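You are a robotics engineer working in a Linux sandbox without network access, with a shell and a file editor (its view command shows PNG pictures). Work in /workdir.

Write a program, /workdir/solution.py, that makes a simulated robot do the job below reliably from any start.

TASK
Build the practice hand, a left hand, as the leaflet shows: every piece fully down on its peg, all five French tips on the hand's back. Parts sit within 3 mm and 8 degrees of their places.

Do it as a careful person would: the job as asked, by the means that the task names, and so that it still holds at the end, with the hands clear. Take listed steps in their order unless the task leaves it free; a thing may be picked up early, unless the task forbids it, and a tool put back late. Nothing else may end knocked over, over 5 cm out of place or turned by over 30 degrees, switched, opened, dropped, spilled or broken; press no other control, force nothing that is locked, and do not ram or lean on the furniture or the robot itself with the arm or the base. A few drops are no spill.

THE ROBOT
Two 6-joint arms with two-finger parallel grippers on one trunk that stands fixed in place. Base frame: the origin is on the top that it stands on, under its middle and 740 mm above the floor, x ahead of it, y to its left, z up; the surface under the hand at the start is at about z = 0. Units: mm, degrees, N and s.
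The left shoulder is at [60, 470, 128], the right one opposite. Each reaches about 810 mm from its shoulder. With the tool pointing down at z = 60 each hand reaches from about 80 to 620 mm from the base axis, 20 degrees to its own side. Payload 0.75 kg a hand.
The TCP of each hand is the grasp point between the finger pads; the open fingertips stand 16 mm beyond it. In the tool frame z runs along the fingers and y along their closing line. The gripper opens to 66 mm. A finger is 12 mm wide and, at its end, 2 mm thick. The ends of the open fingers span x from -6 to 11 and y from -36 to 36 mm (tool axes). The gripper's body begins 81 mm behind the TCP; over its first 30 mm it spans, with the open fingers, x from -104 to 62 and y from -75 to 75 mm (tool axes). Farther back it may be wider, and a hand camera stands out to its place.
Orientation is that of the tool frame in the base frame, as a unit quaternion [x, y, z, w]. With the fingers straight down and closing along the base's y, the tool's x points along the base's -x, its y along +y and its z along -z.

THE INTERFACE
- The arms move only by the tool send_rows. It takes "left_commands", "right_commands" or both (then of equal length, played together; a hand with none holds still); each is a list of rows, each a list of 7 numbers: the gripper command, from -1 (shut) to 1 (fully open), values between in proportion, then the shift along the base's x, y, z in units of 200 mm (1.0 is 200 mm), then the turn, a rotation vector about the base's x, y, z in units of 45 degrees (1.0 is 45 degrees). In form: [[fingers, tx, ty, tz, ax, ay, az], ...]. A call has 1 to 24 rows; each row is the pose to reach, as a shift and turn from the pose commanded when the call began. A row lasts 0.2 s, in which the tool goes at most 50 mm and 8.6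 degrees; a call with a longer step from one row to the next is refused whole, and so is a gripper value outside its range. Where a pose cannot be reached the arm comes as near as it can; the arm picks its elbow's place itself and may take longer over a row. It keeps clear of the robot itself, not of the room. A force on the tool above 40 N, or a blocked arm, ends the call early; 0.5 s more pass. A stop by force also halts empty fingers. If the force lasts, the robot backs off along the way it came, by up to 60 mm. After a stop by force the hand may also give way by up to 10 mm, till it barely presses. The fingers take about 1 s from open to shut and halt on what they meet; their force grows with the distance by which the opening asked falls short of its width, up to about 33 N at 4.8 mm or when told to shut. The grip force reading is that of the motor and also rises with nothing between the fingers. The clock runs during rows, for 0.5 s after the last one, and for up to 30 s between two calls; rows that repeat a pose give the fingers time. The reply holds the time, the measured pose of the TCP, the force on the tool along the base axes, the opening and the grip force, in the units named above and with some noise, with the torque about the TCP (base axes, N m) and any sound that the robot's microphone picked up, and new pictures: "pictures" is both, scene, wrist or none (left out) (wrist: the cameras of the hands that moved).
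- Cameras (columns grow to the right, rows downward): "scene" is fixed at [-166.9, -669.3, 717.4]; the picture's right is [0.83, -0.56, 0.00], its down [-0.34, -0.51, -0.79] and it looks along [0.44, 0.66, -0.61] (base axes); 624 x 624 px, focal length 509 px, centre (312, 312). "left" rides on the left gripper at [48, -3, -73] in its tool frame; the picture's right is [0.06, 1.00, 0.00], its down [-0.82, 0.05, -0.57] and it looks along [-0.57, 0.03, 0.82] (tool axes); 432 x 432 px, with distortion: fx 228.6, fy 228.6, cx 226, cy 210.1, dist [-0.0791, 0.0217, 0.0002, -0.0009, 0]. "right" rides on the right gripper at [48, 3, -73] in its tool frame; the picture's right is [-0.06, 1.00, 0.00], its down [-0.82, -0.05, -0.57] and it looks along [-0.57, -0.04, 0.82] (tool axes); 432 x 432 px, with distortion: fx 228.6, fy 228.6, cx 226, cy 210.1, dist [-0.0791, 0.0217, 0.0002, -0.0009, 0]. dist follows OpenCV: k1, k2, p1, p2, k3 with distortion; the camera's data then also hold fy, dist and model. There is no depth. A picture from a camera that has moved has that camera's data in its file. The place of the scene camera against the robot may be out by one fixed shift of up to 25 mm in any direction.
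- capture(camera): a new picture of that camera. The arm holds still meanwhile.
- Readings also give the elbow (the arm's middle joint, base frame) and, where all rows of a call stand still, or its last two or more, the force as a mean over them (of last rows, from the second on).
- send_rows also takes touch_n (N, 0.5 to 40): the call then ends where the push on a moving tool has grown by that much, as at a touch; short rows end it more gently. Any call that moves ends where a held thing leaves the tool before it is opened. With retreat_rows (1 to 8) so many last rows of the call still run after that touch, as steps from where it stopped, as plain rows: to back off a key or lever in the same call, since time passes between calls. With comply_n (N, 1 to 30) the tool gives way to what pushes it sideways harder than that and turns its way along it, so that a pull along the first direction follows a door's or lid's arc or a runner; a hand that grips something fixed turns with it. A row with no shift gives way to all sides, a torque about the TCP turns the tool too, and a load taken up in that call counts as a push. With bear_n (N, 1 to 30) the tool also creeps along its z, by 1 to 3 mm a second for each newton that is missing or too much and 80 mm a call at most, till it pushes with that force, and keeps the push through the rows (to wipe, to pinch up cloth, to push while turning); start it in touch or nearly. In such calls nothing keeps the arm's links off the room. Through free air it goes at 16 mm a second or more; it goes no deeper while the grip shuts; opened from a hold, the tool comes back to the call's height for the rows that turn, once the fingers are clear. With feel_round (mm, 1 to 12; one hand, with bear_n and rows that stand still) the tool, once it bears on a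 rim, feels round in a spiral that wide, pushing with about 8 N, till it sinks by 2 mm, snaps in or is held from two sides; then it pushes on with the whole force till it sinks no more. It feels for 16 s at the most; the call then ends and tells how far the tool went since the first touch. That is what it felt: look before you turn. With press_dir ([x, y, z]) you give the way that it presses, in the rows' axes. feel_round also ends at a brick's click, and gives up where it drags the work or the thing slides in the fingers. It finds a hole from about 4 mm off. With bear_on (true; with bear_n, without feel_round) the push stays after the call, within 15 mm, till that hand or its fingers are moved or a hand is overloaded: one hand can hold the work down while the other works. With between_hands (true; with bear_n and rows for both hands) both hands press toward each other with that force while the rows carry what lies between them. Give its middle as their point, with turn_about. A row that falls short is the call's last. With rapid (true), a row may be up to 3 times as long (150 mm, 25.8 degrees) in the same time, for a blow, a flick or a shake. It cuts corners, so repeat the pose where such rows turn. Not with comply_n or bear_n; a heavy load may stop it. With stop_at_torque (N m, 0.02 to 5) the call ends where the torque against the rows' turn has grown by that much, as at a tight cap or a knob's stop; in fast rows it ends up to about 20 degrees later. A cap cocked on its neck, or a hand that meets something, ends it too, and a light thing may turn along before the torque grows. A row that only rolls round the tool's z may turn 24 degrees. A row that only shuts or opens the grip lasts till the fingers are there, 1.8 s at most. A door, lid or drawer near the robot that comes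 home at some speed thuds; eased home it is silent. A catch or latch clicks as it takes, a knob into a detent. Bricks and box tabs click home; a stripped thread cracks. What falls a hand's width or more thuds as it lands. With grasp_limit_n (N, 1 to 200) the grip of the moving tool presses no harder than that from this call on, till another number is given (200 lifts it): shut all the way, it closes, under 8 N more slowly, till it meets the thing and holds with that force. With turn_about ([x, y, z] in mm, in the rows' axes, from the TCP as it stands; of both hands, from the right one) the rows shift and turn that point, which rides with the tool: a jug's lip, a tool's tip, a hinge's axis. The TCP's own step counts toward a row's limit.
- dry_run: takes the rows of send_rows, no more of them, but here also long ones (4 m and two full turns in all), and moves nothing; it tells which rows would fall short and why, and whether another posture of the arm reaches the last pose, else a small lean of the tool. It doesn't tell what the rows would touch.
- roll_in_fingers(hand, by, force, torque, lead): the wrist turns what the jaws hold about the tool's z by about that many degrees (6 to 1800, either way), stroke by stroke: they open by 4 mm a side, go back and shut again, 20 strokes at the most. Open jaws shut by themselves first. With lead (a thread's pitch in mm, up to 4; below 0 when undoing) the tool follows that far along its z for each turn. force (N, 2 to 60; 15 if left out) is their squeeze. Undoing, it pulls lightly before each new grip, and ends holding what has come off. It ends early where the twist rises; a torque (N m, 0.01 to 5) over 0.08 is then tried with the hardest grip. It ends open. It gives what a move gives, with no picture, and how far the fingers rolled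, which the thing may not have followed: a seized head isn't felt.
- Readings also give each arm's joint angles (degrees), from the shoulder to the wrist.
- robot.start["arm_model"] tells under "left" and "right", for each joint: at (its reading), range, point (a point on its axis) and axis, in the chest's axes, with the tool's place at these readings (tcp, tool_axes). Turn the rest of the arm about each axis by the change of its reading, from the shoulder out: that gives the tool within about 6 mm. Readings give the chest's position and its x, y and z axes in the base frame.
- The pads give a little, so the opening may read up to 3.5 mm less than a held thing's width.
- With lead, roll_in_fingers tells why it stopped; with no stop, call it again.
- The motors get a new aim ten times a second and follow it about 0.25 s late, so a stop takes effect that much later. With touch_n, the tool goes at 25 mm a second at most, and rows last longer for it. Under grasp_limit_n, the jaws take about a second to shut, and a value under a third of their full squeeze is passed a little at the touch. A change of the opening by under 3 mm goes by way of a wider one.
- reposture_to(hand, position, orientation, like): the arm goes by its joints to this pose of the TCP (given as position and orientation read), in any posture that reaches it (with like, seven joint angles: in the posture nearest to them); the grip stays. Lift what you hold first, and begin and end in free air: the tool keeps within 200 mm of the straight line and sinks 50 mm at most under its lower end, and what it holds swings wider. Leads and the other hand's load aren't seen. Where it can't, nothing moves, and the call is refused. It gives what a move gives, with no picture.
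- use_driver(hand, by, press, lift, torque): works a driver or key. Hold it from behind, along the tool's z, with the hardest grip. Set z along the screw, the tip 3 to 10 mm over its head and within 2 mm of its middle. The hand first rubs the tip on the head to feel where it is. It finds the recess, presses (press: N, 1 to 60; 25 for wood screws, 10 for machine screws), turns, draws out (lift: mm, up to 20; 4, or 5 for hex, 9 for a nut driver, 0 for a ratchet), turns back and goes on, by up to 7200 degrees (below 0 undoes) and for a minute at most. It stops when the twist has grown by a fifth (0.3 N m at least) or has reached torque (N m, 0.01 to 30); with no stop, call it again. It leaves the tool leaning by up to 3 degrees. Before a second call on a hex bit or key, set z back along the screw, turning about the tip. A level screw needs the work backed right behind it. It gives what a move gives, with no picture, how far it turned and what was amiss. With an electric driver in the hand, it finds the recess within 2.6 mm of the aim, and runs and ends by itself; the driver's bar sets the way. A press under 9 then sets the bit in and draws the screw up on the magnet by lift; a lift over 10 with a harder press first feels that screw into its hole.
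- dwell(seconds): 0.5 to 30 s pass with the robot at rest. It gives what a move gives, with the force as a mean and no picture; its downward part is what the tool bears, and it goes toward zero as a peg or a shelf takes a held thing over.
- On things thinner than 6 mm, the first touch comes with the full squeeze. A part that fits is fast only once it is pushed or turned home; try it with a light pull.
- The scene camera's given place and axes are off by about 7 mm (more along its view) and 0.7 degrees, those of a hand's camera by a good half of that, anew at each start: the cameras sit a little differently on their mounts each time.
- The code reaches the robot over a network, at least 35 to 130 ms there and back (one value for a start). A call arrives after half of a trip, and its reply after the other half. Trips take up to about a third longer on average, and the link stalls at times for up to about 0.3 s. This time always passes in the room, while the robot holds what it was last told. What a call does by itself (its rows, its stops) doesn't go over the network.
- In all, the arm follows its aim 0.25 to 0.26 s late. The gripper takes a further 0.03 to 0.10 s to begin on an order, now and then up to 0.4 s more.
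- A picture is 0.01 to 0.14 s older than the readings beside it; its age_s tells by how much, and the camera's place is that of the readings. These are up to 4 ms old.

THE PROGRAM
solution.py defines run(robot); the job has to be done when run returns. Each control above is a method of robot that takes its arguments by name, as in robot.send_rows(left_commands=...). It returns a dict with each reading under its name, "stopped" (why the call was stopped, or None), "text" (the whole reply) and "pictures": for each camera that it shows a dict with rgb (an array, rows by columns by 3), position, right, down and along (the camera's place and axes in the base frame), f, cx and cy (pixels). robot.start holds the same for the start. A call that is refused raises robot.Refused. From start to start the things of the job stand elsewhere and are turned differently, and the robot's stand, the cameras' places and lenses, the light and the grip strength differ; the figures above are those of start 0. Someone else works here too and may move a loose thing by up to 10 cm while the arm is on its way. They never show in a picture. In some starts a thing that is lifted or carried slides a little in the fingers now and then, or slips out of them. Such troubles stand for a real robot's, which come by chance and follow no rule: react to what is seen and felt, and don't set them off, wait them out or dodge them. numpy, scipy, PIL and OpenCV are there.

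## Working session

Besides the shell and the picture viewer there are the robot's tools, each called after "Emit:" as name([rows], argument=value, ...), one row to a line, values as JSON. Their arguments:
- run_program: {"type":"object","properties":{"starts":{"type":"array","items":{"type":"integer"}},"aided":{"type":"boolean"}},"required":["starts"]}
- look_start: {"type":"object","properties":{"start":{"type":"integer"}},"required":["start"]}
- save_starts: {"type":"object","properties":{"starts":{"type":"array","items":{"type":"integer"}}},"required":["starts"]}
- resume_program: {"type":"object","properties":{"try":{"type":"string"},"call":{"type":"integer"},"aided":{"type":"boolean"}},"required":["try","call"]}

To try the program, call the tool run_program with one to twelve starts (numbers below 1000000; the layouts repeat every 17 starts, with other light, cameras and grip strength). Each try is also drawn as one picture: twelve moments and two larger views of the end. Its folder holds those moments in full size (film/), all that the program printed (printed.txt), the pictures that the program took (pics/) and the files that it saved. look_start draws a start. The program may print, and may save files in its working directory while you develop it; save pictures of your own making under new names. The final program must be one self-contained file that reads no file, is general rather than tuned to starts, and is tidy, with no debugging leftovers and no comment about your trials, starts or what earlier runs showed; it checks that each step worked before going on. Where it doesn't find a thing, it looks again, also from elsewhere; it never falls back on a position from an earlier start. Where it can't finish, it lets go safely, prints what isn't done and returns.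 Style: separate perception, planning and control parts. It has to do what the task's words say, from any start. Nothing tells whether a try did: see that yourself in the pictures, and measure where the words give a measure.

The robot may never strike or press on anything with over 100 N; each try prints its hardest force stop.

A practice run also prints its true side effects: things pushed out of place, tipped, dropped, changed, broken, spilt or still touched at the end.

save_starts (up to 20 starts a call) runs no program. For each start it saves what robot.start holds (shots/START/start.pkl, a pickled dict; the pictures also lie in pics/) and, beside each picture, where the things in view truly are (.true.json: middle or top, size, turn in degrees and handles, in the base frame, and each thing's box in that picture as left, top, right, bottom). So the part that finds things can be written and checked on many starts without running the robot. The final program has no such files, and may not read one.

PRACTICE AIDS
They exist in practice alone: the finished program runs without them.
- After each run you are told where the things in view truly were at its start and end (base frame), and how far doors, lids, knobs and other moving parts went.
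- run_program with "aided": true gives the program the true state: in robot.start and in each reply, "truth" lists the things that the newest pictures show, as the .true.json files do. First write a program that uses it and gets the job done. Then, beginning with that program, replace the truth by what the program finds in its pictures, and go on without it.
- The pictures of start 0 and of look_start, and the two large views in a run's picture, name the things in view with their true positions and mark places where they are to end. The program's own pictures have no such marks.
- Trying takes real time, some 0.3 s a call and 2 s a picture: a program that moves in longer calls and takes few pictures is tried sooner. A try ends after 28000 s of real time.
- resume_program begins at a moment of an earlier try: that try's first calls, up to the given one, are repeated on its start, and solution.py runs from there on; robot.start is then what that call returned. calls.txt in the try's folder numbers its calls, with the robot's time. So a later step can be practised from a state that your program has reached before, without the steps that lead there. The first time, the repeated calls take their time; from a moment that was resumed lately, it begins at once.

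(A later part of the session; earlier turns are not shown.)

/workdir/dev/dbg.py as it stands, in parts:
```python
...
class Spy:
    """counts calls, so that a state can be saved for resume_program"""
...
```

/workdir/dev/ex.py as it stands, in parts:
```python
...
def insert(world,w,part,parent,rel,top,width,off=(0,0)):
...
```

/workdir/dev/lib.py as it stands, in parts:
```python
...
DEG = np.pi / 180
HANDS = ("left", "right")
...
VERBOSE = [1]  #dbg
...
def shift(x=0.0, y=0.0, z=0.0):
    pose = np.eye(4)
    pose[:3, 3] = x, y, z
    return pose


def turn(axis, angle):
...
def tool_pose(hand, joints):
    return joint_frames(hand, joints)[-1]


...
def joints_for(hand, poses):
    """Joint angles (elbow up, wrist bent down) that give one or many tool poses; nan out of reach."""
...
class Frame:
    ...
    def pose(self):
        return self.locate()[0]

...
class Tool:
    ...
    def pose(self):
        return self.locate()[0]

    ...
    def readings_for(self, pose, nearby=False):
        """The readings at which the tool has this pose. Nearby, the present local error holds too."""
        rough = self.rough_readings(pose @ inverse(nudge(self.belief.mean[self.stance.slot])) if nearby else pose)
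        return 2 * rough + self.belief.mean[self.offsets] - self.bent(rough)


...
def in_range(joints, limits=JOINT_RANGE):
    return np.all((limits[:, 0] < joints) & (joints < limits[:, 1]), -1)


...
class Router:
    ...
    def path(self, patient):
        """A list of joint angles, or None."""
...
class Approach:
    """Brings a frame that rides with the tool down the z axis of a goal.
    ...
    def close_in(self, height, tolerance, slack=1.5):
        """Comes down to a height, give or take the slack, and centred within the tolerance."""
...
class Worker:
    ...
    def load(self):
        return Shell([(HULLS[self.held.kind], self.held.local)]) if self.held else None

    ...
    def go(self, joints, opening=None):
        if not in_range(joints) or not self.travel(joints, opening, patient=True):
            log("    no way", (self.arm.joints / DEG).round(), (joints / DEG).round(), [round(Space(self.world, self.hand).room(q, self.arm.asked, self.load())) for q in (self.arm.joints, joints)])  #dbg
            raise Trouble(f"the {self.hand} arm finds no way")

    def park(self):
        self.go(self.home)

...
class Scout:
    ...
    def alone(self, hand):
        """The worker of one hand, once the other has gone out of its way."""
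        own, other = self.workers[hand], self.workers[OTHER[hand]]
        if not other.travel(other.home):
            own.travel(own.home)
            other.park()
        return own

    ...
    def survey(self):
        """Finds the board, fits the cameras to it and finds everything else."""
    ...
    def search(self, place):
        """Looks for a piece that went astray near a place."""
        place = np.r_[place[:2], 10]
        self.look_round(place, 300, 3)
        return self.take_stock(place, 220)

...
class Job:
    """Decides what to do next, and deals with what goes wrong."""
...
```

```bash
cd /workdir; cat > solution.py <<'EOF'
import sys; sys.path.insert(0,'/workdir/dev')
from dbg import *
def run(robot):
    lib.VERBOSE[0]=0
    spy=Spy(robot); job=Job(spy); job.scout.survey(); world=job.world; out=open('exp.txt','w')
    rows=pickle.load(open('/workdir/dev/near0.pkl','rb'))+pickle.load(open('/workdir/dev/near1.pkl','rb'))
    for h in HANDS: job.workers[h].park()
    for row in rows:
        res=[]
        for x in row[4:]:
            if not x: res.append('none'); continue
            hand,(back,at)=x[:2]; arm=job.workers[hand].arm; start=tool_pose(hand,arm.aim)
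            via=joints_for(hand,shift(z=60)@tool_pose(hand,back)); via=via if in_range(via) else back
            deep=at+(at-back)*.08; R=[]
            for j in list(np.linspace(arm.aim,via,15)[1:])+list(np.linspace(via,back,4)[1:])+list(np.linspace(back,deep,8)[1:]):
                P=tool_pose(hand,j); R.append([0.15,*(P[:3,3]-start[:3,3])/200,*Rotation.from_matrix(P[:3,:3]@start[:3,:3].T).as_rotvec()/(45*DEG)])
            t=robot.dry_run(**{hand+'_commands':np.array(R).tolist()})['text']
            res.append('ok' if 'every' in t else 'BODY'+re.search(r'\(row (\d+)',t)[1] if 'body' in t else 'joint')
        if res!=['ok','ok']: print(*row[:4],res,file=out,flush=True)
    w=job.scout.alone('left'); arm=w.arm
    q=np.array([18.086,1.419,147.369,36.71,78.496,-155.58])*DEG
    w.go(q,38); goal=shift(z=-20)@w.tool.pose@turn(0,np.pi)
    try: Approach(arm,lambda:turn(0,np.pi),lambda:goal).close_in(0,1)
    except Trouble as t: print('trouble:',t,((arm.aim-arm.joints)/DEG).round(1),file=out)
    try: w.go(w.tool.readings_for(shift(-10,10,-10)@w.tool.pose)+np.array([6,0,0,0,0,0])*DEG)
    except Trouble as t: print('trouble:',t,w.tool.pose[:3,3].round(),file=out)
    w.park(); print('parked',((arm.joints-w.home)/DEG).round(1),file=out,flush=True)
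EOF
```

```text
(no output)
```

Emit:
run_program(starts=[217], aided=true)

```text
start 217: the program ran to its end; ended at 157 s after 156 calls; force stops 0; side effects: none; picture: runs/034_start217/film.png
truly, at the start (base frame, mm): wrist piece middle [305.0, -124.0, 37.0], turned 95.0 degrees; gold cuff middle [171.0, -262.0, 12.0], turned 68.0 degrees; palm piece middle [405.0, -294.0, 56.0], turned 105.0 degrees; long finger joint middle [226.0, 213.0, 30.0], turned -134.0 degrees; short finger joint middle [270.0, 365.0, 16.0], turned -151.0 degrees; fingertip middle [384.0, 148.0, 22.0], turned -114.0 degrees; long finger joint middle [457.0, 270.0, 30.0], turned 40.0 degrees; short finger joint middle [408.0, 81.0, 22.0], turned -118.0 degrees; fingertip middle [92.0, 311.0, 16.0], turned -153.0 degrees; long finger joint middle [203.0, 269.0, 30.0], turned -138.0 degrees; short finger joint middle [236.0, 4.0, 22.0], turned -78.0 degrees; fingertip middle [217.0, -123.0, 22.0], turned 155.0 degrees; long finger joint middle [199.0, 95.0, 30.0], turned -109.0 degrees; short finger joint middle [193.0, 51.0, 22.0], turned -170.0 degrees; fingertip middle [481.0, 370.0, 16.0], turned -80.0 degrees; thumb joint middle [131.0, 122.0, 11.0], turned -90.0 degrees
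truly, at the end (base frame, mm): wrist piece middle [305.0, -124.0, 37.0], turned 95.0 degrees; gold cuff middle [171.0, -262.0, 12.0], turned 68.0 degrees; palm piece middle [405.0, -294.0, 56.0], turned 105.0 degrees; long finger joint middle [226.0, 213.0, 30.0], turned -134.0 degrees; short finger joint middle [270.0, 365.0, 16.0], turned -151.0 degrees; fingertip middle [384.0, 148.0, 22.0], turned -114.0 degrees; long finger joint middle [457.0, 270.0, 30.0], turned 40.0 degrees; short finger joint middle [408.0, 81.0, 22.0], turned -118.0 degrees; fingertip middle [92.0, 311.0, 16.0], turned -153.0 degrees; long finger joint middle [203.0, 269.0, 30.0], turned -138.0 degrees; short finger joint middle [236.0, 4.0, 22.0], turned -78.0 degrees; fingertip middle [217.0, -123.0, 22.0], turned 155.0 degrees; long finger joint middle [199.0, 95.0, 30.0], turned -109.0 degrees; short finger joint middle [193.0, 51.0, 22.0], turned -170.0 degrees; fingertip middle [481.0, 370.0, 16.0], turned -80.0 degrees; thumb joint middle [131.0, 122.0, 11.0], turned -90.0 degrees
```

```bash
cd /workdir; cat runs/034_start217/exp.txt; grep -E "SHORT|short" runs/034_start217/full.txt | cut -c1-160; python dev/summ.py -b '031_start21[68]' '031_start22[2-5]' | cut -c1-260
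```

```text
/027_start29 short joint [148. 351.  14.] True ['BODY19', 'ok']
028_start115 fingertip [ 96. 313.  13.] True ['BODY17', 'ok']
031_start216 short joint [148. 351.  14.] True ['joint', 'ok']
/027_start51 long joint [207. 375.  20.] True ['BODY24', 'BODY24']
028_start110 short joint [174. 367.  20.] True ['BODY23', 'BODY23']
028_start114 short joint [147. 351.  14.] True ['BODY19', 'ok']
031_start217 fingertip [ 96. 313.  13.] True ['BODY17', 'ok']
trouble: the left arm fell short [ 0.  -0.4 -0.3  0.2  0.3  0. ]
trouble: the left arm fell short [146. 325.  68.]
parked [ 0.2 -0.2  0.2 -0.1 -0.4  0.3]
[0]     STOP SHORT left  n: row 1 (row 1: the arm would meet the robot's body; short by 11.0 mm and 3.0 degrees)
[0]     STOP SHORT left  n: row 1 (row 1: the arm would meet the robot's body; short by 14.0 mm and 3.0 degrees)
[0]     short [ 4.  1.  3. -1. -2. -3.] [  23.    2.  150.   36.   76. -158.] clock: 148.1
031_start216 27 gates 17
  [24] palm palm  343 -285 51  right 0.4 seat !STOP  7 (right hand): held thing left tool; commanded pose is now measured one !TROUBLE right arm was stopped:  7 (right hand): held thing left tool; commanded 
  [196]!REVIEW 4 n=17 min 0.62
  [203]!REVIEW 4 n=17 min 0.65
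  [210]!REVIEW 4 n=17 min 0.63
  [217]!REVIEW 4 n=17 min 0.63
  [224]!REVIEW 4 n=17 min 0.67
031_start218 35 gates 18
  [30] palm palm  313 -321 52  right 0.5 seat !STOP  9 (right hand): held thing left tool; commanded pose is now measured one !TROUBLE right arm was stopped:  9 (right hand): held thing left tool; commanded 
  [126]!NOPLAN short joint [ 32. -109. 8.]
  [249]!REVIEW 4 n=17 min 0.64
  [257]!REVIEW 4 n=17 min 0.63
  [265]!REVIEW 4 n=17 min 0.62
  [272]!REVIEW 4 n=17 min 0.66
  [279]!REVIEW 4 n=17 min 0.63
031_start222 29 gates 17
  [68] middle long long 177 -53 26  left 0.5 seat g L(-0.2,-0.1,0.79) !gone: short joint [ 98. 280. 8.] [0. 0.]
  [92] little short short 314 173 19  left 1.2 seat !TROUBLE short joint is no longer there [311. 172. 72.]
  [206]!REVIEW 4 n=17 min 0.60
  [213]!REVIEW 4 n=17 min 0.59
  [220]!REVIEW 4 n=17 min 0.60
  [227]!REVIEW 4 n=17 min 0.61
  [234]!REVIEW 4 n=17 min 0.56
031_start223 26 gates 20
  [1] None fingertip 412 -73 18  right 0.3  D !gone: short joint [257. 41. 19.] [0.]
  [85] index long long 276 406 21  left 1.6 seat H(0.3,0.2,-0.9,4.1,-0.2,7.2) g L(-0.0,-0.6,0.76)
  [207]!REVIEW 4 n=17 min 0.63
  [214]!REVIEW 4 n=17 min 0.62
  [221]!REVIEW 4 n=17 min 0.63
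  [228]!REVIEW 4 n=17 min 0.65
031_start224 29 gates 18
  [133] index short short 170 81 19  right 0.4 seat !TROUBLE short joint is no longer there [170. 77. 72.]
  [147] thumb tip thumb tip  100 -246 21  right 1.1 seat !TROUBLE thumb tip is not seen in jaws [ 281. -101. 198.] D
  [205] index fingertip fingertip  43 181 6 False left 2.3  !TROUBLE fingertip sits badly in jaws [165. 65. 51.] D
  [223]!REVIEW 4 n=17 min 0.63
  [230]!REVIEW 4 n=17 min 0.63
  [238]!REVIEW 4 n=17 min 0.65
  [245]!REVIEW 4 n=17 min 0.62
031_start225 33 gates 28
  [69] ring long long 186 -81 26  left 1.2 seat 5g g g g !TROUBLE long joint does not go on [374. 9. 204.] D
  [159] index short short 395 382 13  left 2.4 seat !TROUBLE short joint is no longer there [430. 376. 56.]
  [162] index short short 451 349 13  left 2.4 seat !TROUBLE short joint sits badly in jaws [369. -39. 247.] D
  [253]!REVIEW 4 n=17 min 0.64
  [260]!REVIEW 4 n=17 min 0.64
  [269]!REVIEW 4 n=17 min 0.66
  [276]!REVIEW 4 n=17 min 0.66
  [283]!REVIEW 4 n=17 min 0.64
```

```bash
cd /workdir && python dev/final.py /workdir/solution.py && wc solution.py
```

```text
unused ['run']
undefined []
2712 lines; 0 over 120
  2711  15710 131917 solution.py
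```

```bash
cd /workdir && rm -rf src_035 && cp -r src src_035 && python -c "import ast;ast.parse(open('solution.py').read())" && grep -n -i -E "open\(|pickle|truth|dbg|start [0-9]|trial|run 0|TODO" solution.py | head
```

```text
1100:def trial_fit(world, views, guess, stress=1):
1112:    best = max(guesses, key=lambda guess: guess.score * trial_fit(world, views, guess))
1114:        best = max(map(best.spun, range(0, 180, 20)), key=lambda guess: trial_fit(world, views, guess, 100))
```

Emit:
run_program(starts=[226,227,228,229,230,231,232,233,234,235,236,237])

```text
start 226: the program ran to its end; ended at 1760 s after 1007 calls; force stops 0; side effects: none; picture: runs/035_start226/film.png
truly, at the start (base frame, mm): wrist piece middle [280.0, -128.0, 37.0], turned -121.0 degrees; gold cuff middle [58.0, -240.0, 12.0], turned 159.0 degrees; palm piece middle [351.0, -292.0, 56.0], turned 136.0 degrees; long finger joint middle [270.0, 124.0, 30.0], turned -39.0 degrees; short finger joint middle [177.0, -51.0, 22.0], turned -26.0 degrees; fingertip middle [102.0, 24.0, 22.0], turned 29.0 degrees; long finger joint middle [172.0, 261.0, 30.0], turned -26.0 degrees; short finger joint middle [182.0, 76.0, 22.0], turned 106.0 degrees; fingertip middle [82.0, -16.0, 22.0], turned 53.0 degrees; long finger joint middle [208.0, 344.0, 9.0], turned -176.0 degrees; short finger joint middle [349.0, 354.0, 16.0], turned 80.0 degrees; fingertip middle [101.0, 152.0, 22.0], turned 29.0 degrees; long finger joint middle [104.0, 211.0, 30.0], turned 141.0 degrees; short finger joint middle [181.0, -159.0, 22.0], turned -142.0 degrees; fingertip middle [180.0, -100.0, 22.0], turned 69.0 degrees; thumb joint middle [193.0, 134.0, 26.0], turned 70.0 degrees
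truly, at the end (base frame, mm): wrist piece middle [275.0, -10.0, 55.0], turned -90.0 degrees; gold cuff middle [276.0, -8.0, 30.0], turned 89.0 degrees; palm piece middle [275.0, -20.0, 118.0], turned -89.0 degrees; long finger joint middle [275.0, 29.0, 165.0], turned -89.0 degrees; short finger joint middle [275.0, 5.0, 204.0], turned -89.0 degrees; fingertip middle [276.0, -51.0, 223.0], turned -92.0 degrees; long finger joint middle [276.0, -21.0, 179.0], turned 90.0 degrees; short finger joint middle [275.0, 35.0, 193.0], turned 91.0 degrees; fingertip middle [274.0, 39.0, 213.0], turned -89.0 degrees; long finger joint middle [276.0, -45.0, 174.0], turned 90.0 degrees; short finger joint middle [275.0, -21.0, 208.0], turned -90.0 degrees; fingertip middle [275.0, -22.0, 228.0], turned -90.0 degrees; long finger joint middle [275.0, 4.0, 175.0], turned -89.0 degrees; short finger joint middle [276.0, -49.0, 203.0], turned -90.0 degrees; fingertip middle [275.0, 7.0, 224.0], turned -90.0 degrees; thumb joint middle [276.0, -73.0, 130.0], turned -89.0 degrees
ring finger's short joint: the short joint is no longer there
The practice hand is built.

start 227: the program ran to its end; ended at 1583 s after 906 calls; force stops 0; side effects: none; picture: runs/035_start227/film.png
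truly, at the start (base frame, mm): wrist piece middle [285.0, -145.0, 37.0], turned -90.0 degrees; gold cuff middle [236.0, -240.0, 12.0], turned 89.0 degrees; palm piece middle [366.0, -270.0, 56.0], turned -66.0 degrees; long finger joint middle [243.0, 154.0, 30.0], turned -71.0 degrees; short finger joint middle [208.0, 57.0, 22.0], turned 110.0 degrees; fingertip middle [317.0, 214.0, 22.0], turned 162.0 degrees; long finger joint middle [410.0, 299.0, 30.0], turned -154.0 degrees; short finger joint middle [410.0, 121.0, 22.0], turned -159.0 degrees; fingertip middle [323.0, 352.0, 16.0], turned -59.0 degrees; long finger joint middle [416.0, 50.0, 30.0], turned -96.0 degrees; short finger joint middle [221.0, -88.0, 22.0], turned 124.0 degrees; fingertip middle [377.0, 171.0, 22.0], turned -4.0 degrees; long finger joint middle [218.0, 356.0, 24.0], turned 94.0 degrees; short finger joint middle [201.0, -4.0, 22.0], turned 12.0 degrees; fingertip middle [136.0, -35.0, 22.0], turned 103.0 degrees; thumb joint middle [402.0, -150.0, 26.0], turned -30.0 degrees
truly, at the end (base frame, mm): wrist piece middle [325.0, -10.0, 55.0], turned -91.0 degrees; gold cuff middle [326.0, -9.0, 30.0], turned 90.0 degrees; palm piece middle [325.0, -20.0, 118.0], turned -91.0 degrees; long finger joint middle [326.0, 3.0, 175.0], turned -91.0 degrees; short finger joint middle [325.0, -49.0, 203.0], turned 88.0 degrees; fingertip middle [326.0, 6.0, 224.0], turned -89.0 degrees; long finger joint middle [325.0, -21.0, 180.0], turned -91.0 degrees; short finger joint middle [326.0, 34.0, 193.0], turned -87.0 degrees; fingertip middle [324.0, -51.0, 223.0], turned -91.0 degrees; long finger joint middle [326.0, 29.0, 165.0], turned 90.0 degrees; short finger joint middle [326.0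, 5.0, 204.0], turned 91.0 degrees; fingertip middle [326.0, 38.0, 214.0], turned -89.0 degrees; long finger joint middle [325.0, -46.0, 174.0], turned -92.0 degrees; short finger joint middle [326.0, -21.0, 208.0], turned 89.0 degrees; fingertip middle [325.0, -22.0, 228.0], turned -90.0 degrees; thumb joint middle [324.0, -73.0, 130.0], turned -91.0 degrees
The practice hand is built.

start 228: the program ran to its end; ended at 1920 s after 1055 calls; force stops 0; side effects: none; picture: runs/035_start228/film.png
truly, at the start (base frame, mm): wrist piece middle [300.0, -135.0, 37.0], turned -133.0 degrees; gold cuff middle [181.0, -314.0, 12.0], turned 169.0 degrees; palm piece middle [329.0, -276.0, 56.0], turned -15.0 degrees; long finger joint middle [163.0, 19.0, 30.0], turned 77.0 degrees; short finger joint middle [277.0, 143.0, 22.0], turned -57.0 degrees; fingertip middle [136.0, 186.0, 22.0], turned -72.0 degrees; long finger joint middle [250.0, 238.0, 30.0], turned -35.0 degrees; short finger joint middle [142.0, 349.0, 8.0], turned 8.0 degrees; fingertip middle [102.0, 248.0, 22.0], turned -109.0 degrees; long finger joint middle [461.0, 329.0, 24.0], turned 89.0 degrees; short finger joint middle [261.0, 394.0, 16.0], turned 124.0 degrees; fingertip middle [87.0, -47.0, 22.0], turned -9.0 degrees; long finger joint middle [230.0, -187.0, 30.0], turned -162.0 degrees; fingertip middle [20.0, 201.0, 7.0], turned 124.0 degrees; thumb joint middle [186.0, 117.0, 26.0], turned 157.0 degrees; thumb tip middle [173.0, -161.0, 24.0], turned 49.0 degrees
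truly, at the end (base frame, mm): wrist piece middle [275.0, -10.0, 55.0], turned -90.0 degrees; gold cuff middle [275.0, -8.0, 30.0], turned -90.0 degrees; palm piece middle [275.0, -20.0, 118.0], turned -90.0 degrees; long finger joint middle [275.0, -45.0, 174.0], turned 88.0 degrees; short finger joint middle [275.0, 35.0, 193.0], turned -90.0 degrees; fingertip middle [275.0, 39.0, 213.0], turned -90.0 degrees; long finger joint middle [275.0, 4.0, 175.0], turned -90.0 degrees; short finger joint middle [275.0, -49.0, 203.0], turned 88.0 degrees; fingertip middle [275.0, -22.0, 228.0], turned -95.0 degrees; long finger joint middle [275.0, 29.0, 165.0], turned -90.0 degrees; short finger joint middle [275.0, -21.0, 208.0], turned -94.0 degrees; fingertip middle [275.0, 7.0, 224.0], turned -95.0 degrees; long finger joint middle [275.0, -21.0, 179.0], turned -91.0 degrees; short finger joint middle [275.0, 5.0, 204.0], turned -93.0 degrees; fingertip middle [274.0, -51.0, 223.0], turned -92.0 degrees; thumb joint middle [275.0, -73.0, 130.0], turned 90.0 degrees
index fingertip: the left arm finds no way
index fingertip: a move was refused: the rows must be a list of 1 to 24 entries
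The practice hand is built.

start 229: the program ran to its end; ended at 1776 s after 1025 calls; force stops 0; side effects: none; picture: runs/035_start229/film.png
truly, at the start (base frame, mm): wrist piece middle [267.0, -31.0, 37.0], turned -67.0 degrees; gold cuff middle [377.0, -112.0, 12.0], turned -47.0 degrees; palm piece middle [409.0, -187.0, 56.0], turned 180.0 degrees; long finger joint middle [381.0, 246.0, 30.0], turned 32.0 degrees; short finger joint middle [176.0, 367.0, 22.0], turned 179.0 degrees; fingertip middle [320.0, 282.0, 22.0], turned -62.0 degrees; long finger joint middle [400.0, 360.0, 30.0], turned -100.0 degrees; short finger joint middle [191.0, 246.0, 22.0], turned -141.0 degrees; fingertip middle [468.0, 360.0, 22.0], turned 19.0 degrees; long finger joint middle [84.0, 323.0, 24.0], turned 116.0 degrees; short finger joint middle [205.0, -53.0, 22.0], turned 35.0 degrees; fingertip middle [496.0, 304.0, 8.0], turned 78.0 degrees; long finger joint middle [309.0, 153.0, 30.0], turned -117.0 degrees; short finger joint middle [209.0, 338.0, 22.0], turned 27.0 degrees; fingertip middle [138.0, 182.0, 8.0], turned -90.0 degrees; thumb joint middle [204.0, 141.0, 26.0], turned 98.0 degrees
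truly, at the end (base frame, mm): wrist piece middle [375.0, 40.0, 55.0], turned -90.0 degrees; gold cuff middle [375.0, 41.0, 30.0], turned 90.0 degrees; palm piece middle [375.0, 30.0, 118.0], turned -90.0 degrees; long finger joint middle [375.0, 29.0, 180.0], turned 93.0 degrees; short finger joint middle [376.0, 1.0, 203.0], turned -90.0 degrees; fingertip middle [374.0, 56.0, 224.0], turned -89.0 degrees; long finger joint middle [375.0, 79.0, 165.0], turned -89.0 degrees; short finger joint middle [375.0, 85.0, 193.0], turned -89.0 degrees; fingertip middle [375.0, 89.0, 213.0], turned -90.0 degrees; long finger joint middle [375.0, 4.0, 174.0], turned -90.0 degrees; short finger joint middle [375.0, 55.0, 204.0], turned 90.0 degrees; fingertip middle [375.0, -2.0, 223.0], turned -92.0 degrees; long finger joint middle [375.0, 54.0, 175.0], turned -90.0 degrees; short finger joint middle [375.0, 29.0, 208.0], turned 93.0 degrees; fingertip middle [375.0, 28.0, 228.0], turned -88.0 degrees; thumb joint middle [376.0, -23.0, 130.0], turned -90.0 degrees
The practice hand is built.

start 230: the program ran to its end; ended at 1848 s after 1059 calls; force stops 0; side effects: none; picture: runs/035_start230/film.png
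truly, at the start (base frame, mm): wrist piece middle [308.0, -123.0, 37.0], turned 78.0 degrees; gold cuff middle [130.0, -157.0, 12.0], turned -25.0 degrees; palm piece middle [353.0, -247.0, 56.0], turned 103.0 degrees; long finger joint middle [345.0, 346.0, 9.0], turned 11.0 degrees; short finger joint middle [269.0, 228.0, 22.0], turned -23.0 degrees; fingertip middle [296.0, 131.0, 22.0], turned 131.0 degrees; long finger joint middle [250.0, 184.0, 30.0], turned -87.0 degrees; short finger joint middle [119.0, 364.0, 16.0], turned 69.0 degrees; fingertip middle [197.0, 145.0, 22.0], turned 113.0 degrees; long finger joint middle [397.0, -123.0, 30.0], turned 51.0 degrees; short finger joint middle [468.0, 318.0, 16.0], turned 139.0 degrees; fingertip middle [301.0, 84.0, 22.0], turned -175.0 degrees; long finger joint middle [153.0, 161.0, 30.0], turned -170.0 degrees; short finger joint middle [416.0, 229.0, 22.0], turned -114.0 degrees; fingertip middle [151.0, -28.0, 22.0], turned 171.0 degrees; thumb joint middle [226.0, -122.0, 26.0], turned -64.0 degrees
truly, at the end (base frame, mm): wrist piece middle [325.0, -10.0, 55.0], turned 90.0 degrees; gold cuff middle [326.0, -9.0, 30.0], turned -89.0 degrees; palm piece middle [325.0, -20.0, 118.0], turned -90.0 degrees; long finger joint middle [326.0, -45.0, 174.0], turned 91.0 degrees; short finger joint middle [325.0, -21.0, 208.0], turned 87.0 degrees; fingertip middle [325.0, 38.0, 213.0], turned -88.0 degrees; long finger joint middle [325.0, -21.0, 179.0], turned 87.0 degrees; short finger joint middle [326.0, -49.0, 203.0], turned -89.0 degrees; fingertip middle [325.0, 6.0, 224.0], turned -88.0 degrees; long finger joint middle [325.0, 29.0, 165.0], turned -88.0 degrees; short finger joint middle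 [325.0, 5.0, 204.0], turned 91.0 degrees; fingertip middle [325.0, -51.0, 223.0], turned -91.0 degrees; long finger joint middle [325.0, 3.0, 175.0], turned -89.0 degrees; short finger joint middle [326.0, 35.0, 193.0], turned -88.0 degrees; fingertip middle [325.0, -22.0, 228.0], turned -93.0 degrees; thumb joint middle [326.0, -73.0, 130.0], turned -89.0 degrees
index finger's long joint: the long joint sits badly in the jaws
index finger's short joint: the short joint is no longer there
The practice hand is built.

start 231: the program ran to its end; ended at 1773 s after 939 calls; force stops 0; side effects: none; picture: runs/035_start231/film.png
truly, at the start (base frame, mm): wrist piece middle [220.0, -237.0, 37.0], turned -1.0 degrees; gold cuff middle [49.0, -137.0, 11.0], turned 172.0 degrees; palm piece middle [317.0, -258.0, 56.0], turned -132.0 degrees; long finger joint middle [191.0, 264.0, 30.0], turned 47.0 degrees; short finger joint middle [138.0, 243.0, 22.0], turned -169.0 degrees; fingertip middle [-2.0, 252.0, 16.0], turned -55.0 degrees; long finger joint middle [188.0, 61.0, 30.0], turned 47.0 degrees; short finger joint middle [141.0, 68.0, 22.0], turned 103.0 degrees; fingertip middle [94.0, 6.0, 22.0], turned -26.0 degrees; long finger joint middle [220.0, 345.0, 9.0], turned 12.0 degrees; short finger joint middle [85.0, -48.0, 22.0], turned 7.0 degrees; fingertip middle [257.0, 172.0, 22.0], turned 152.0 degrees; long finger joint middle [269.0, 218.0, 30.0], turned -6.0 degrees; short finger joint middle [216.0, 223.0, 22.0], turned -165.0 degrees; fingertip middle [322.0, 405.0, 16.0], turned -9.0 degrees; thumb joint middle [158.0, -195.0, 26.0], turned -147.0 degrees
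truly, at the end (base frame, mm): wrist piece middle [275.0, -10.0, 55.0], turned 90.0 degrees; gold cuff middle [276.0, -9.0, 30.0], turned 89.0 degrees; palm piece middle [275.0, -20.0, 118.0], turned -90.0 degrees; long finger joint middle [275.0, -21.0, 179.0], turned -88.0 degrees; short finger joint middle [275.0, -22.0, 208.0], turned -91.0 degrees; fingertip middle [275.0, 6.0, 224.0], turned -89.0 degrees; long finger joint middle [275.0, 29.0, 165.0], turned 90.0 degrees; short finger joint middle [276.0, -49.0, 203.0], turned 90.0 degrees; fingertip middle [275.0, -22.0, 228.0], turned -91.0 degrees; long finger joint middle [275.0, -46.0, 174.0], turned 89.0 degrees; short finger joint middle [275.0, 5.0, 204.0], turned 91.0 degrees; fingertip middle [275.0, 38.0, 214.0], turned -89.0 degrees; long finger joint middle [275.0, 4.0, 175.0], turned 91.0 degrees; short finger joint middle [275.0, 34.0, 193.0], turned 91.0 degrees; fingertip middle [276.0, -52.0, 223.0], turned -90.0 degrees; thumb joint middle [276.0, -73.0, 130.0], turned -90.0 degrees
The practice hand is built.

start 232: the program ran to its end; ended at 1689 s after 911 calls; force stops 0; side effects: none; picture: runs/035_start232/film.png
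truly, at the start (base frame, mm): wrist piece middle [255.0, -78.0, 37.0], turned -28.0 degrees; gold cuff middle [48.0, -117.0, 10.0], turned -143.0 degrees; palm piece middle [352.0, -241.0, 56.0], turned -143.0 degrees; long finger joint middle [190.0, 251.0, 30.0], turned -109.0 degrees; short finger joint middle [248.0, 274.0, 22.0], turned 76.0 degrees; fingertip middle [180.0, 196.0, 22.0], turned -12.0 degrees; long finger joint middle [343.0, 131.0, 30.0], turned 12.0 degrees; short finger joint middle [189.0, 92.0, 22.0], turned -138.0 degrees; fingertip middle [102.0, -51.0, 22.0], turned 34.0 degrees; long finger joint middle [275.0, 353.0, 30.0], turned -46.0 degrees; short finger joint middle [99.0, 166.0, 22.0], turned 119.0 degrees; fingertip middle [62.0, 161.0, 22.0], turned -82.0 degrees; long finger joint middle [351.0, 394.0, 9.0], turned -1.0 degrees; short finger joint middle [275.0, 165.0, 22.0], turned 38.0 degrees; fingertip middle [221.0, 360.0, 22.0], turned 6.0 degrees; thumb joint middle [171.0, -180.0, 26.0], turned -16.0 degrees
truly, at the end (base frame, mm): wrist piece middle [275.0, 40.0, 55.0], turned -90.0 degrees; gold cuff middle [276.0, 41.0, 30.0], turned 87.0 degrees; palm piece middle [275.0, 30.0, 118.0], turned -90.0 degrees; long finger joint middle [275.0, 79.0, 165.0], turned -90.0 degrees; short finger joint middle [276.0, 1.0, 203.0], turned -89.0 degrees; fingertip middle [275.0, 28.0, 228.0], turned -90.0 degrees; long finger joint middle [276.0, 29.0, 179.0], turned 89.0 degrees; short finger joint middle [276.0, 55.0, 204.0], turned -91.0 degrees; fingertip middle [275.0, 56.0, 224.0], turned -92.0 degrees; long finger joint middle [275.0, 54.0, 175.0], turned -90.0 degrees; short finger joint middle [275.0,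 28.0, 208.0], turned 90.0 degrees; fingertip middle [275.0, -1.0, 223.0], turned -89.0 degrees; long finger joint middle [276.0, 5.0, 174.0], turned -90.0 degrees; short finger joint middle [275.0, 85.0, 193.0], turned -89.0 degrees; fingertip middle [274.0, 88.0, 213.0], turned -89.0 degrees; thumb joint middle [276.0, -23.0, 130.0], turned 90.0 degrees
The practice hand is built.

start 233: the program ran to its end; ended at 1664 s after 938 calls; force stops 0; side effects: none; picture: runs/035_start233/film.png
truly, at the start (base frame, mm): wrist piece middle [269.0, -142.0, 37.0], turned -113.0 degrees; gold cuff middle [36.0, -237.0, 9.0], turned -69.0 degrees; palm piece middle [342.0, -287.0, 56.0], turned -123.0 degrees; long finger joint middle [389.0, 317.0, 24.0], turned 164.0 degrees; short finger joint middle [145.0, 348.0, 16.0], turned -12.0 degrees; fingertip middle [133.0, 58.0, 22.0], turned -180.0 degrees; long finger joint middle [190.0, 100.0, 30.0], turned -161.0 degrees; short finger joint middle [187.0, -120.0, 22.0], turned 75.0 degrees; fingertip middle [429.0, 261.0, 16.0], turned 160.0 degrees; long finger joint middle [359.0, 85.0, 30.0], turned 0.0 degrees; short finger joint middle [291.0, 353.0, 16.0], turned 130.0 degrees; fingertip middle [134.0, -73.0, 22.0], turned -128.0 degrees; long finger joint middle [370.0, 387.0, 24.0], turned -165.0 degrees; short finger joint middle [69.0, 212.0, 22.0], turned -57.0 degrees; fingertip middle [176.0, 186.0, 22.0], turned 34.0 degrees; thumb joint middle [183.0, -59.0, 26.0], turned -140.0 degrees
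truly, at the end (base frame, mm): wrist piece middle [275.0, -10.0, 55.0], turned -90.0 degrees; gold cuff middle [275.0, -9.0, 30.0], turned -89.0 degrees; palm piece middle [275.0, -20.0, 118.0], turned -91.0 degrees; long finger joint middle [276.0, 29.0, 165.0], turned 89.0 degrees; short finger joint middle [275.0, -22.0, 208.0], turned 89.0 degrees; fingertip middle [275.0, 6.0, 224.0], turned -90.0 degrees; long finger joint middle [275.0, -45.0, 174.0], turned -90.0 degrees; short finger joint middle [275.0, 35.0, 193.0], turned 89.0 degrees; fingertip middle [275.0, 39.0, 213.0], turned -92.0 degrees; long finger joint middle [275.0, 4.0, 175.0], turned -88.0 degrees; short finger joint middle [275.0, 5.0, 204.0], turned -88.0 degrees; fingertip middle [275.0, -22.0, 228.0], turned -91.0 degrees; long finger joint middle [275.0, -21.0, 179.0], turned -91.0 degrees; short finger joint middle [274.0, -49.0, 203.0], turned 88.0 degrees; fingertip middle [274.0, -51.0, 223.0], turned -92.0 degrees; thumb joint middle [274.0, -73.0, 130.0], turned 89.0 degrees
cuff: the cuff is no longer there
The practice hand is built.

start 234: the program ran to its end; ended at 1656 s after 995 calls; force stops 0; side effects: none; picture: runs/035_start234/film.png
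truly, at the start (base frame, mm): wrist piece middle [305.0, -124.0, 37.0], turned 95.0 degrees; gold cuff middle [171.0, -262.0, 12.0], turned 68.0 degrees; palm piece middle [405.0, -294.0, 56.0], turned 105.0 degrees; long finger joint middle [226.0, 213.0, 30.0], turned -134.0 degrees; short finger joint middle [270.0, 365.0, 16.0], turned -151.0 degrees; fingertip middle [384.0, 148.0, 22.0], turned -114.0 degrees; long finger joint middle [457.0, 270.0, 30.0], turned 40.0 degrees; short finger joint middle [408.0, 81.0, 22.0], turned -118.0 degrees; fingertip middle [92.0, 311.0, 16.0], turned -153.0 degrees; long finger joint middle [203.0, 269.0, 30.0], turned -138.0 degrees; short finger joint middle [236.0, 4.0, 22.0], turned -78.0 degrees; fingertip middle [217.0, -123.0, 22.0], turned 155.0 degrees; long finger joint middle [199.0, 95.0, 30.0], turned -109.0 degrees; short finger joint middle [193.0, 51.0, 22.0], turned -170.0 degrees; fingertip middle [481.0, 370.0, 16.0], turned -80.0 degrees; thumb joint middle [131.0, 122.0, 11.0], turned -90.0 degrees
truly, at the end (base frame, mm): wrist piece middle [375.0, -10.0, 55.0], turned 91.0 degrees; gold cuff middle [375.0, -11.0, 30.0], turned -90.0 degrees; palm piece middle [375.0, -20.0, 118.0], turned -88.0 degrees; long finger joint middle [376.0, -21.0, 180.0], turned 92.0 degrees; short finger joint middle [377.0, -49.0, 203.0], turned -90.0 degrees; fingertip middle [375.0, -22.0, 228.0], turned -87.0 degrees; long finger joint middle [373.0, 29.0, 165.0], turned -88.0 degrees; short finger joint middle [375.0, 5.0, 204.0], turned -89.0 degrees; fingertip middle [373.0, 38.0, 214.0], turned -88.0 degrees; long finger joint middle [377.0, -46.0, 174.0], turned 90.0 degrees; short finger joint middle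 [376.0, -22.0, 208.0], turned -89.0 degrees; fingertip middle [374.0, 7.0, 224.0], turned -90.0 degrees; long finger joint middle [375.0, 4.0, 175.0], turned -88.0 degrees; short finger joint middle [373.0, 34.0, 193.0], turned 91.0 degrees; fingertip middle [377.0, -51.0, 223.0], turned -90.0 degrees; thumb joint middle [378.0, -73.0, 130.0], turned 92.0 degrees
thumb joint: the thumb joint is no longer there
The practice hand is built.

start 235: the program ran to its end; ended at 2052 s after 1113 calls; force stops 0; side effects: none; picture: runs/035_start235/film.png
truly, at the start (base frame, mm): wrist piece middle [279.0, -150.0, 37.0], turned -11.0 degrees; gold cuff middle [106.0, -297.0, 12.0], turned 99.0 degrees; palm piece middle [311.0, -323.0, 56.0], turned -171.0 degrees; long finger joint middle [145.0, 40.0, 30.0], turned -3.0 degrees; short finger joint middle [34.0, 180.0, 8.0], turned 81.0 degrees; fingertip middle [155.0, 336.0, 8.0], turned -180.0 degrees; long finger joint middle [274.0, 165.0, 30.0], turned 43.0 degrees; short finger joint middle [191.0, 167.0, 22.0], turned 102.0 degrees; fingertip middle [363.0, -19.0, 22.0], turned 27.0 degrees; long finger joint middle [268.0, 388.0, 24.0], turned -180.0 degrees; short finger joint middle [357.0, 279.0, 22.0], turned 43.0 degrees; fingertip middle [214.0, 320.0, 22.0], turned -19.0 degrees; long finger joint middle [200.0, 278.0, 30.0], turned -90.0 degrees; short finger joint middle [30.0, -108.0, 8.0], turned -94.0 degrees; fingertip middle [109.0, 25.0, 22.0], turned -54.0 degrees; thumb joint middle [101.0, 133.0, 26.0], turned 123.0 degrees
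truly, at the end (base frame, mm): wrist piece middle [275.0, -10.0, 55.0], turned 90.0 degrees; gold cuff middle [276.0, -9.0, 30.0], turned 90.0 degrees; palm piece middle [275.0, -20.0, 118.0], turned -90.0 degrees; long finger joint middle [275.0, 3.0, 175.0], turned -91.0 degrees; short finger joint middle [275.0, -22.0, 208.0], turned -90.0 degrees; fingertip middle [274.0, -52.0, 223.0], turned -88.0 degrees; long finger joint middle [275.0, 29.0, 165.0], turned 90.0 degrees; short finger joint middle [275.0, 5.0, 204.0], turned -90.0 degrees; fingertip middle [274.0, -22.0, 228.0], turned -91.0 degrees; long finger joint middle [275.0, -21.0, 179.0], turned -90.0 degrees; short finger joint middle [275.0, 35.0, 193.0], turned -89.0 degrees; fingertip middle [275.0, 38.0, 213.0], turned -89.0 degrees; long finger joint middle [274.0, -45.0, 174.0], turned 90.0 degrees; short finger joint middle [274.0, -49.0, 203.0], turned -89.0 degrees; fingertip middle [275.0, 6.0, 224.0], turned -89.0 degrees; thumb joint middle [275.0, -73.0, 130.0], turned -89.0 degrees
cuff: the cuff is no longer there
The practice hand is built.

start 236: the program ran to its end; ended at 1488 s after 869 calls; force stops 0; side effects: none; picture: runs/035_start236/film.png
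truly, at the start (base frame, mm): wrist piece middle [158.0, -7.0, 37.0], turned 176.0 degrees; gold cuff middle [208.0, -130.0, 12.0], turned -100.0 degrees; palm piece middle [320.0, -165.0, 56.0], turned -90.0 degrees; long finger joint middle [313.0, 180.0, 30.0], turned -89.0 degrees; short finger joint middle [350.0, 337.0, 22.0], turned -45.0 degrees; fingertip middle [334.0, 454.0, 16.0], turned 82.0 degrees; long finger joint middle [354.0, 281.0, 30.0], turned -117.0 degrees; short finger joint middle [138.0, 111.0, 22.0], turned 56.0 degrees; fingertip middle [110.0, 227.0, 22.0], turned -80.0 degrees; long finger joint middle [91.0, 343.0, 30.0], turned 83.0 degrees; short finger joint middle [288.0, 422.0, 16.0], turned -156.0 degrees; fingertip middle [98.0, -122.0, 22.0], turned -119.0 degrees; long finger joint middle [189.0, 250.0, 30.0], turned 63.0 degrees; short finger joint middle [212.0, -60.0, 22.0], turned 142.0 degrees; fingertip middle [387.0, 416.0, 16.0], turned 15.0 degrees; thumb joint middle [85.0, -264.0, 26.0], turned 84.0 degrees
truly, at the end (base frame, mm): wrist piece middle [275.0, 40.0, 55.0], turned 91.0 degrees; gold cuff middle [276.0, 39.0, 30.0], turned -91.0 degrees; palm piece middle [275.0, 30.0, 118.0], turned -88.0 degrees; long finger joint middle [273.0, 79.0, 165.0], turned -88.0 degrees; short finger joint middle [274.0, 55.0, 204.0], turned -89.0 degrees; fingertip middle [272.0, 88.0, 213.0], turned -88.0 degrees; long finger joint middle [275.0, 29.0, 179.0], turned -89.0 degrees; short finger joint middle [276.0, 28.0, 208.0], turned 91.0 degrees; fingertip middle [275.0, 28.0, 228.0], turned -89.0 degrees; long finger joint middle [276.0, 4.0, 174.0], turned -86.0 degrees; short finger joint middle [277.0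, 1.0, 203.0], turned -87.0 degrees; fingertip middle [276.0, -1.0, 223.0], turned -89.0 degrees; long finger joint middle [274.0, 54.0, 175.0], turned 91.0 degrees; short finger joint middle [273.0, 84.0, 193.0], turned -88.0 degrees; fingertip middle [274.0, 56.0, 224.0], turned -89.0 degrees; thumb joint middle [277.0, -23.0, 130.0], turned 92.0 degrees
The practice hand is built.

start 237: the program ran to its end; ended at 1639 s after 947 calls; force stops 0; side effects: none; picture: runs/035_start237/film.png
truly, at the start (base frame, mm): wrist piece middle [291.0, -137.0, 37.0], turned -11.0 degrees; gold cuff middle [153.0, -246.0, 11.0], turned -138.0 degrees; palm piece middle [420.0, -215.0, 56.0], turned -90.0 degrees; long finger joint middle [174.0, 192.0, 30.0], turned -79.0 degrees; short finger joint middle [202.0, 20.0, 22.0], turned 142.0 degrees; fingertip middle [351.0, 397.0, 16.0], turned -149.0 degrees; long finger joint middle [310.0, 214.0, 30.0], turned -89.0 degrees; short finger joint middle [370.0, 156.0, 22.0], turned -135.0 degrees; fingertip middle [280.0, 284.0, 22.0], turned -123.0 degrees; long finger joint middle [389.0, 267.0, 30.0], turned -132.0 degrees; short finger joint middle [348.0, 301.0, 22.0], turned -59.0 degrees; fingertip middle [259.0, 55.0, 22.0], turned -178.0 degrees; long finger joint middle [413.0, 178.0, 30.0], turned 88.0 degrees; short finger joint middle [310.0, -217.0, 22.0], turned -12.0 degrees; fingertip middle [378.0, -211.0, 22.0], turned -175.0 degrees; thumb joint middle [163.0, -130.0, 26.0], turned 175.0 degrees
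truly, at the end (base frame, mm): wrist piece middle [375.0, -10.0, 55.0], turned 90.0 degrees; gold cuff middle [376.0, -10.0, 30.0], turned 90.0 degrees; palm piece middle [376.0, -20.0, 118.0], turned -89.0 degrees; long finger joint middle [375.0, 29.0, 165.0], turned 91.0 degrees; short finger joint middle [376.0, -49.0, 203.0], turned 92.0 degrees; fingertip middle [376.0, -52.0, 223.0], turned -88.0 degrees; long finger joint middle [376.0, -21.0, 180.0], turned 90.0 degrees; short finger joint middle [375.0, 35.0, 193.0], turned 91.0 degrees; fingertip middle [376.0, -22.0, 228.0], turned -91.0 degrees; long finger joint middle [376.0, -46.0, 174.0], turned -89.0 degrees; short finger joint middle [376.0, 6.0, 204.0], turned 91.0 degrees; fingertip middle [375.0, 6.0, 224.0], turned -90.0 degrees; long finger joint middle [375.0, 4.0, 175.0], turned -89.0 degrees; short finger joint middle [376.0, -21.0, 208.0], turned -91.0 degrees; fingertip middle [374.0, 39.0, 213.0], turned -89.0 degrees; thumb joint middle [376.0, -73.0, 130.0], turned -89.0 degrees
index finger's long joint: the long joint sits badly in the jaws
The practice hand is built.
```

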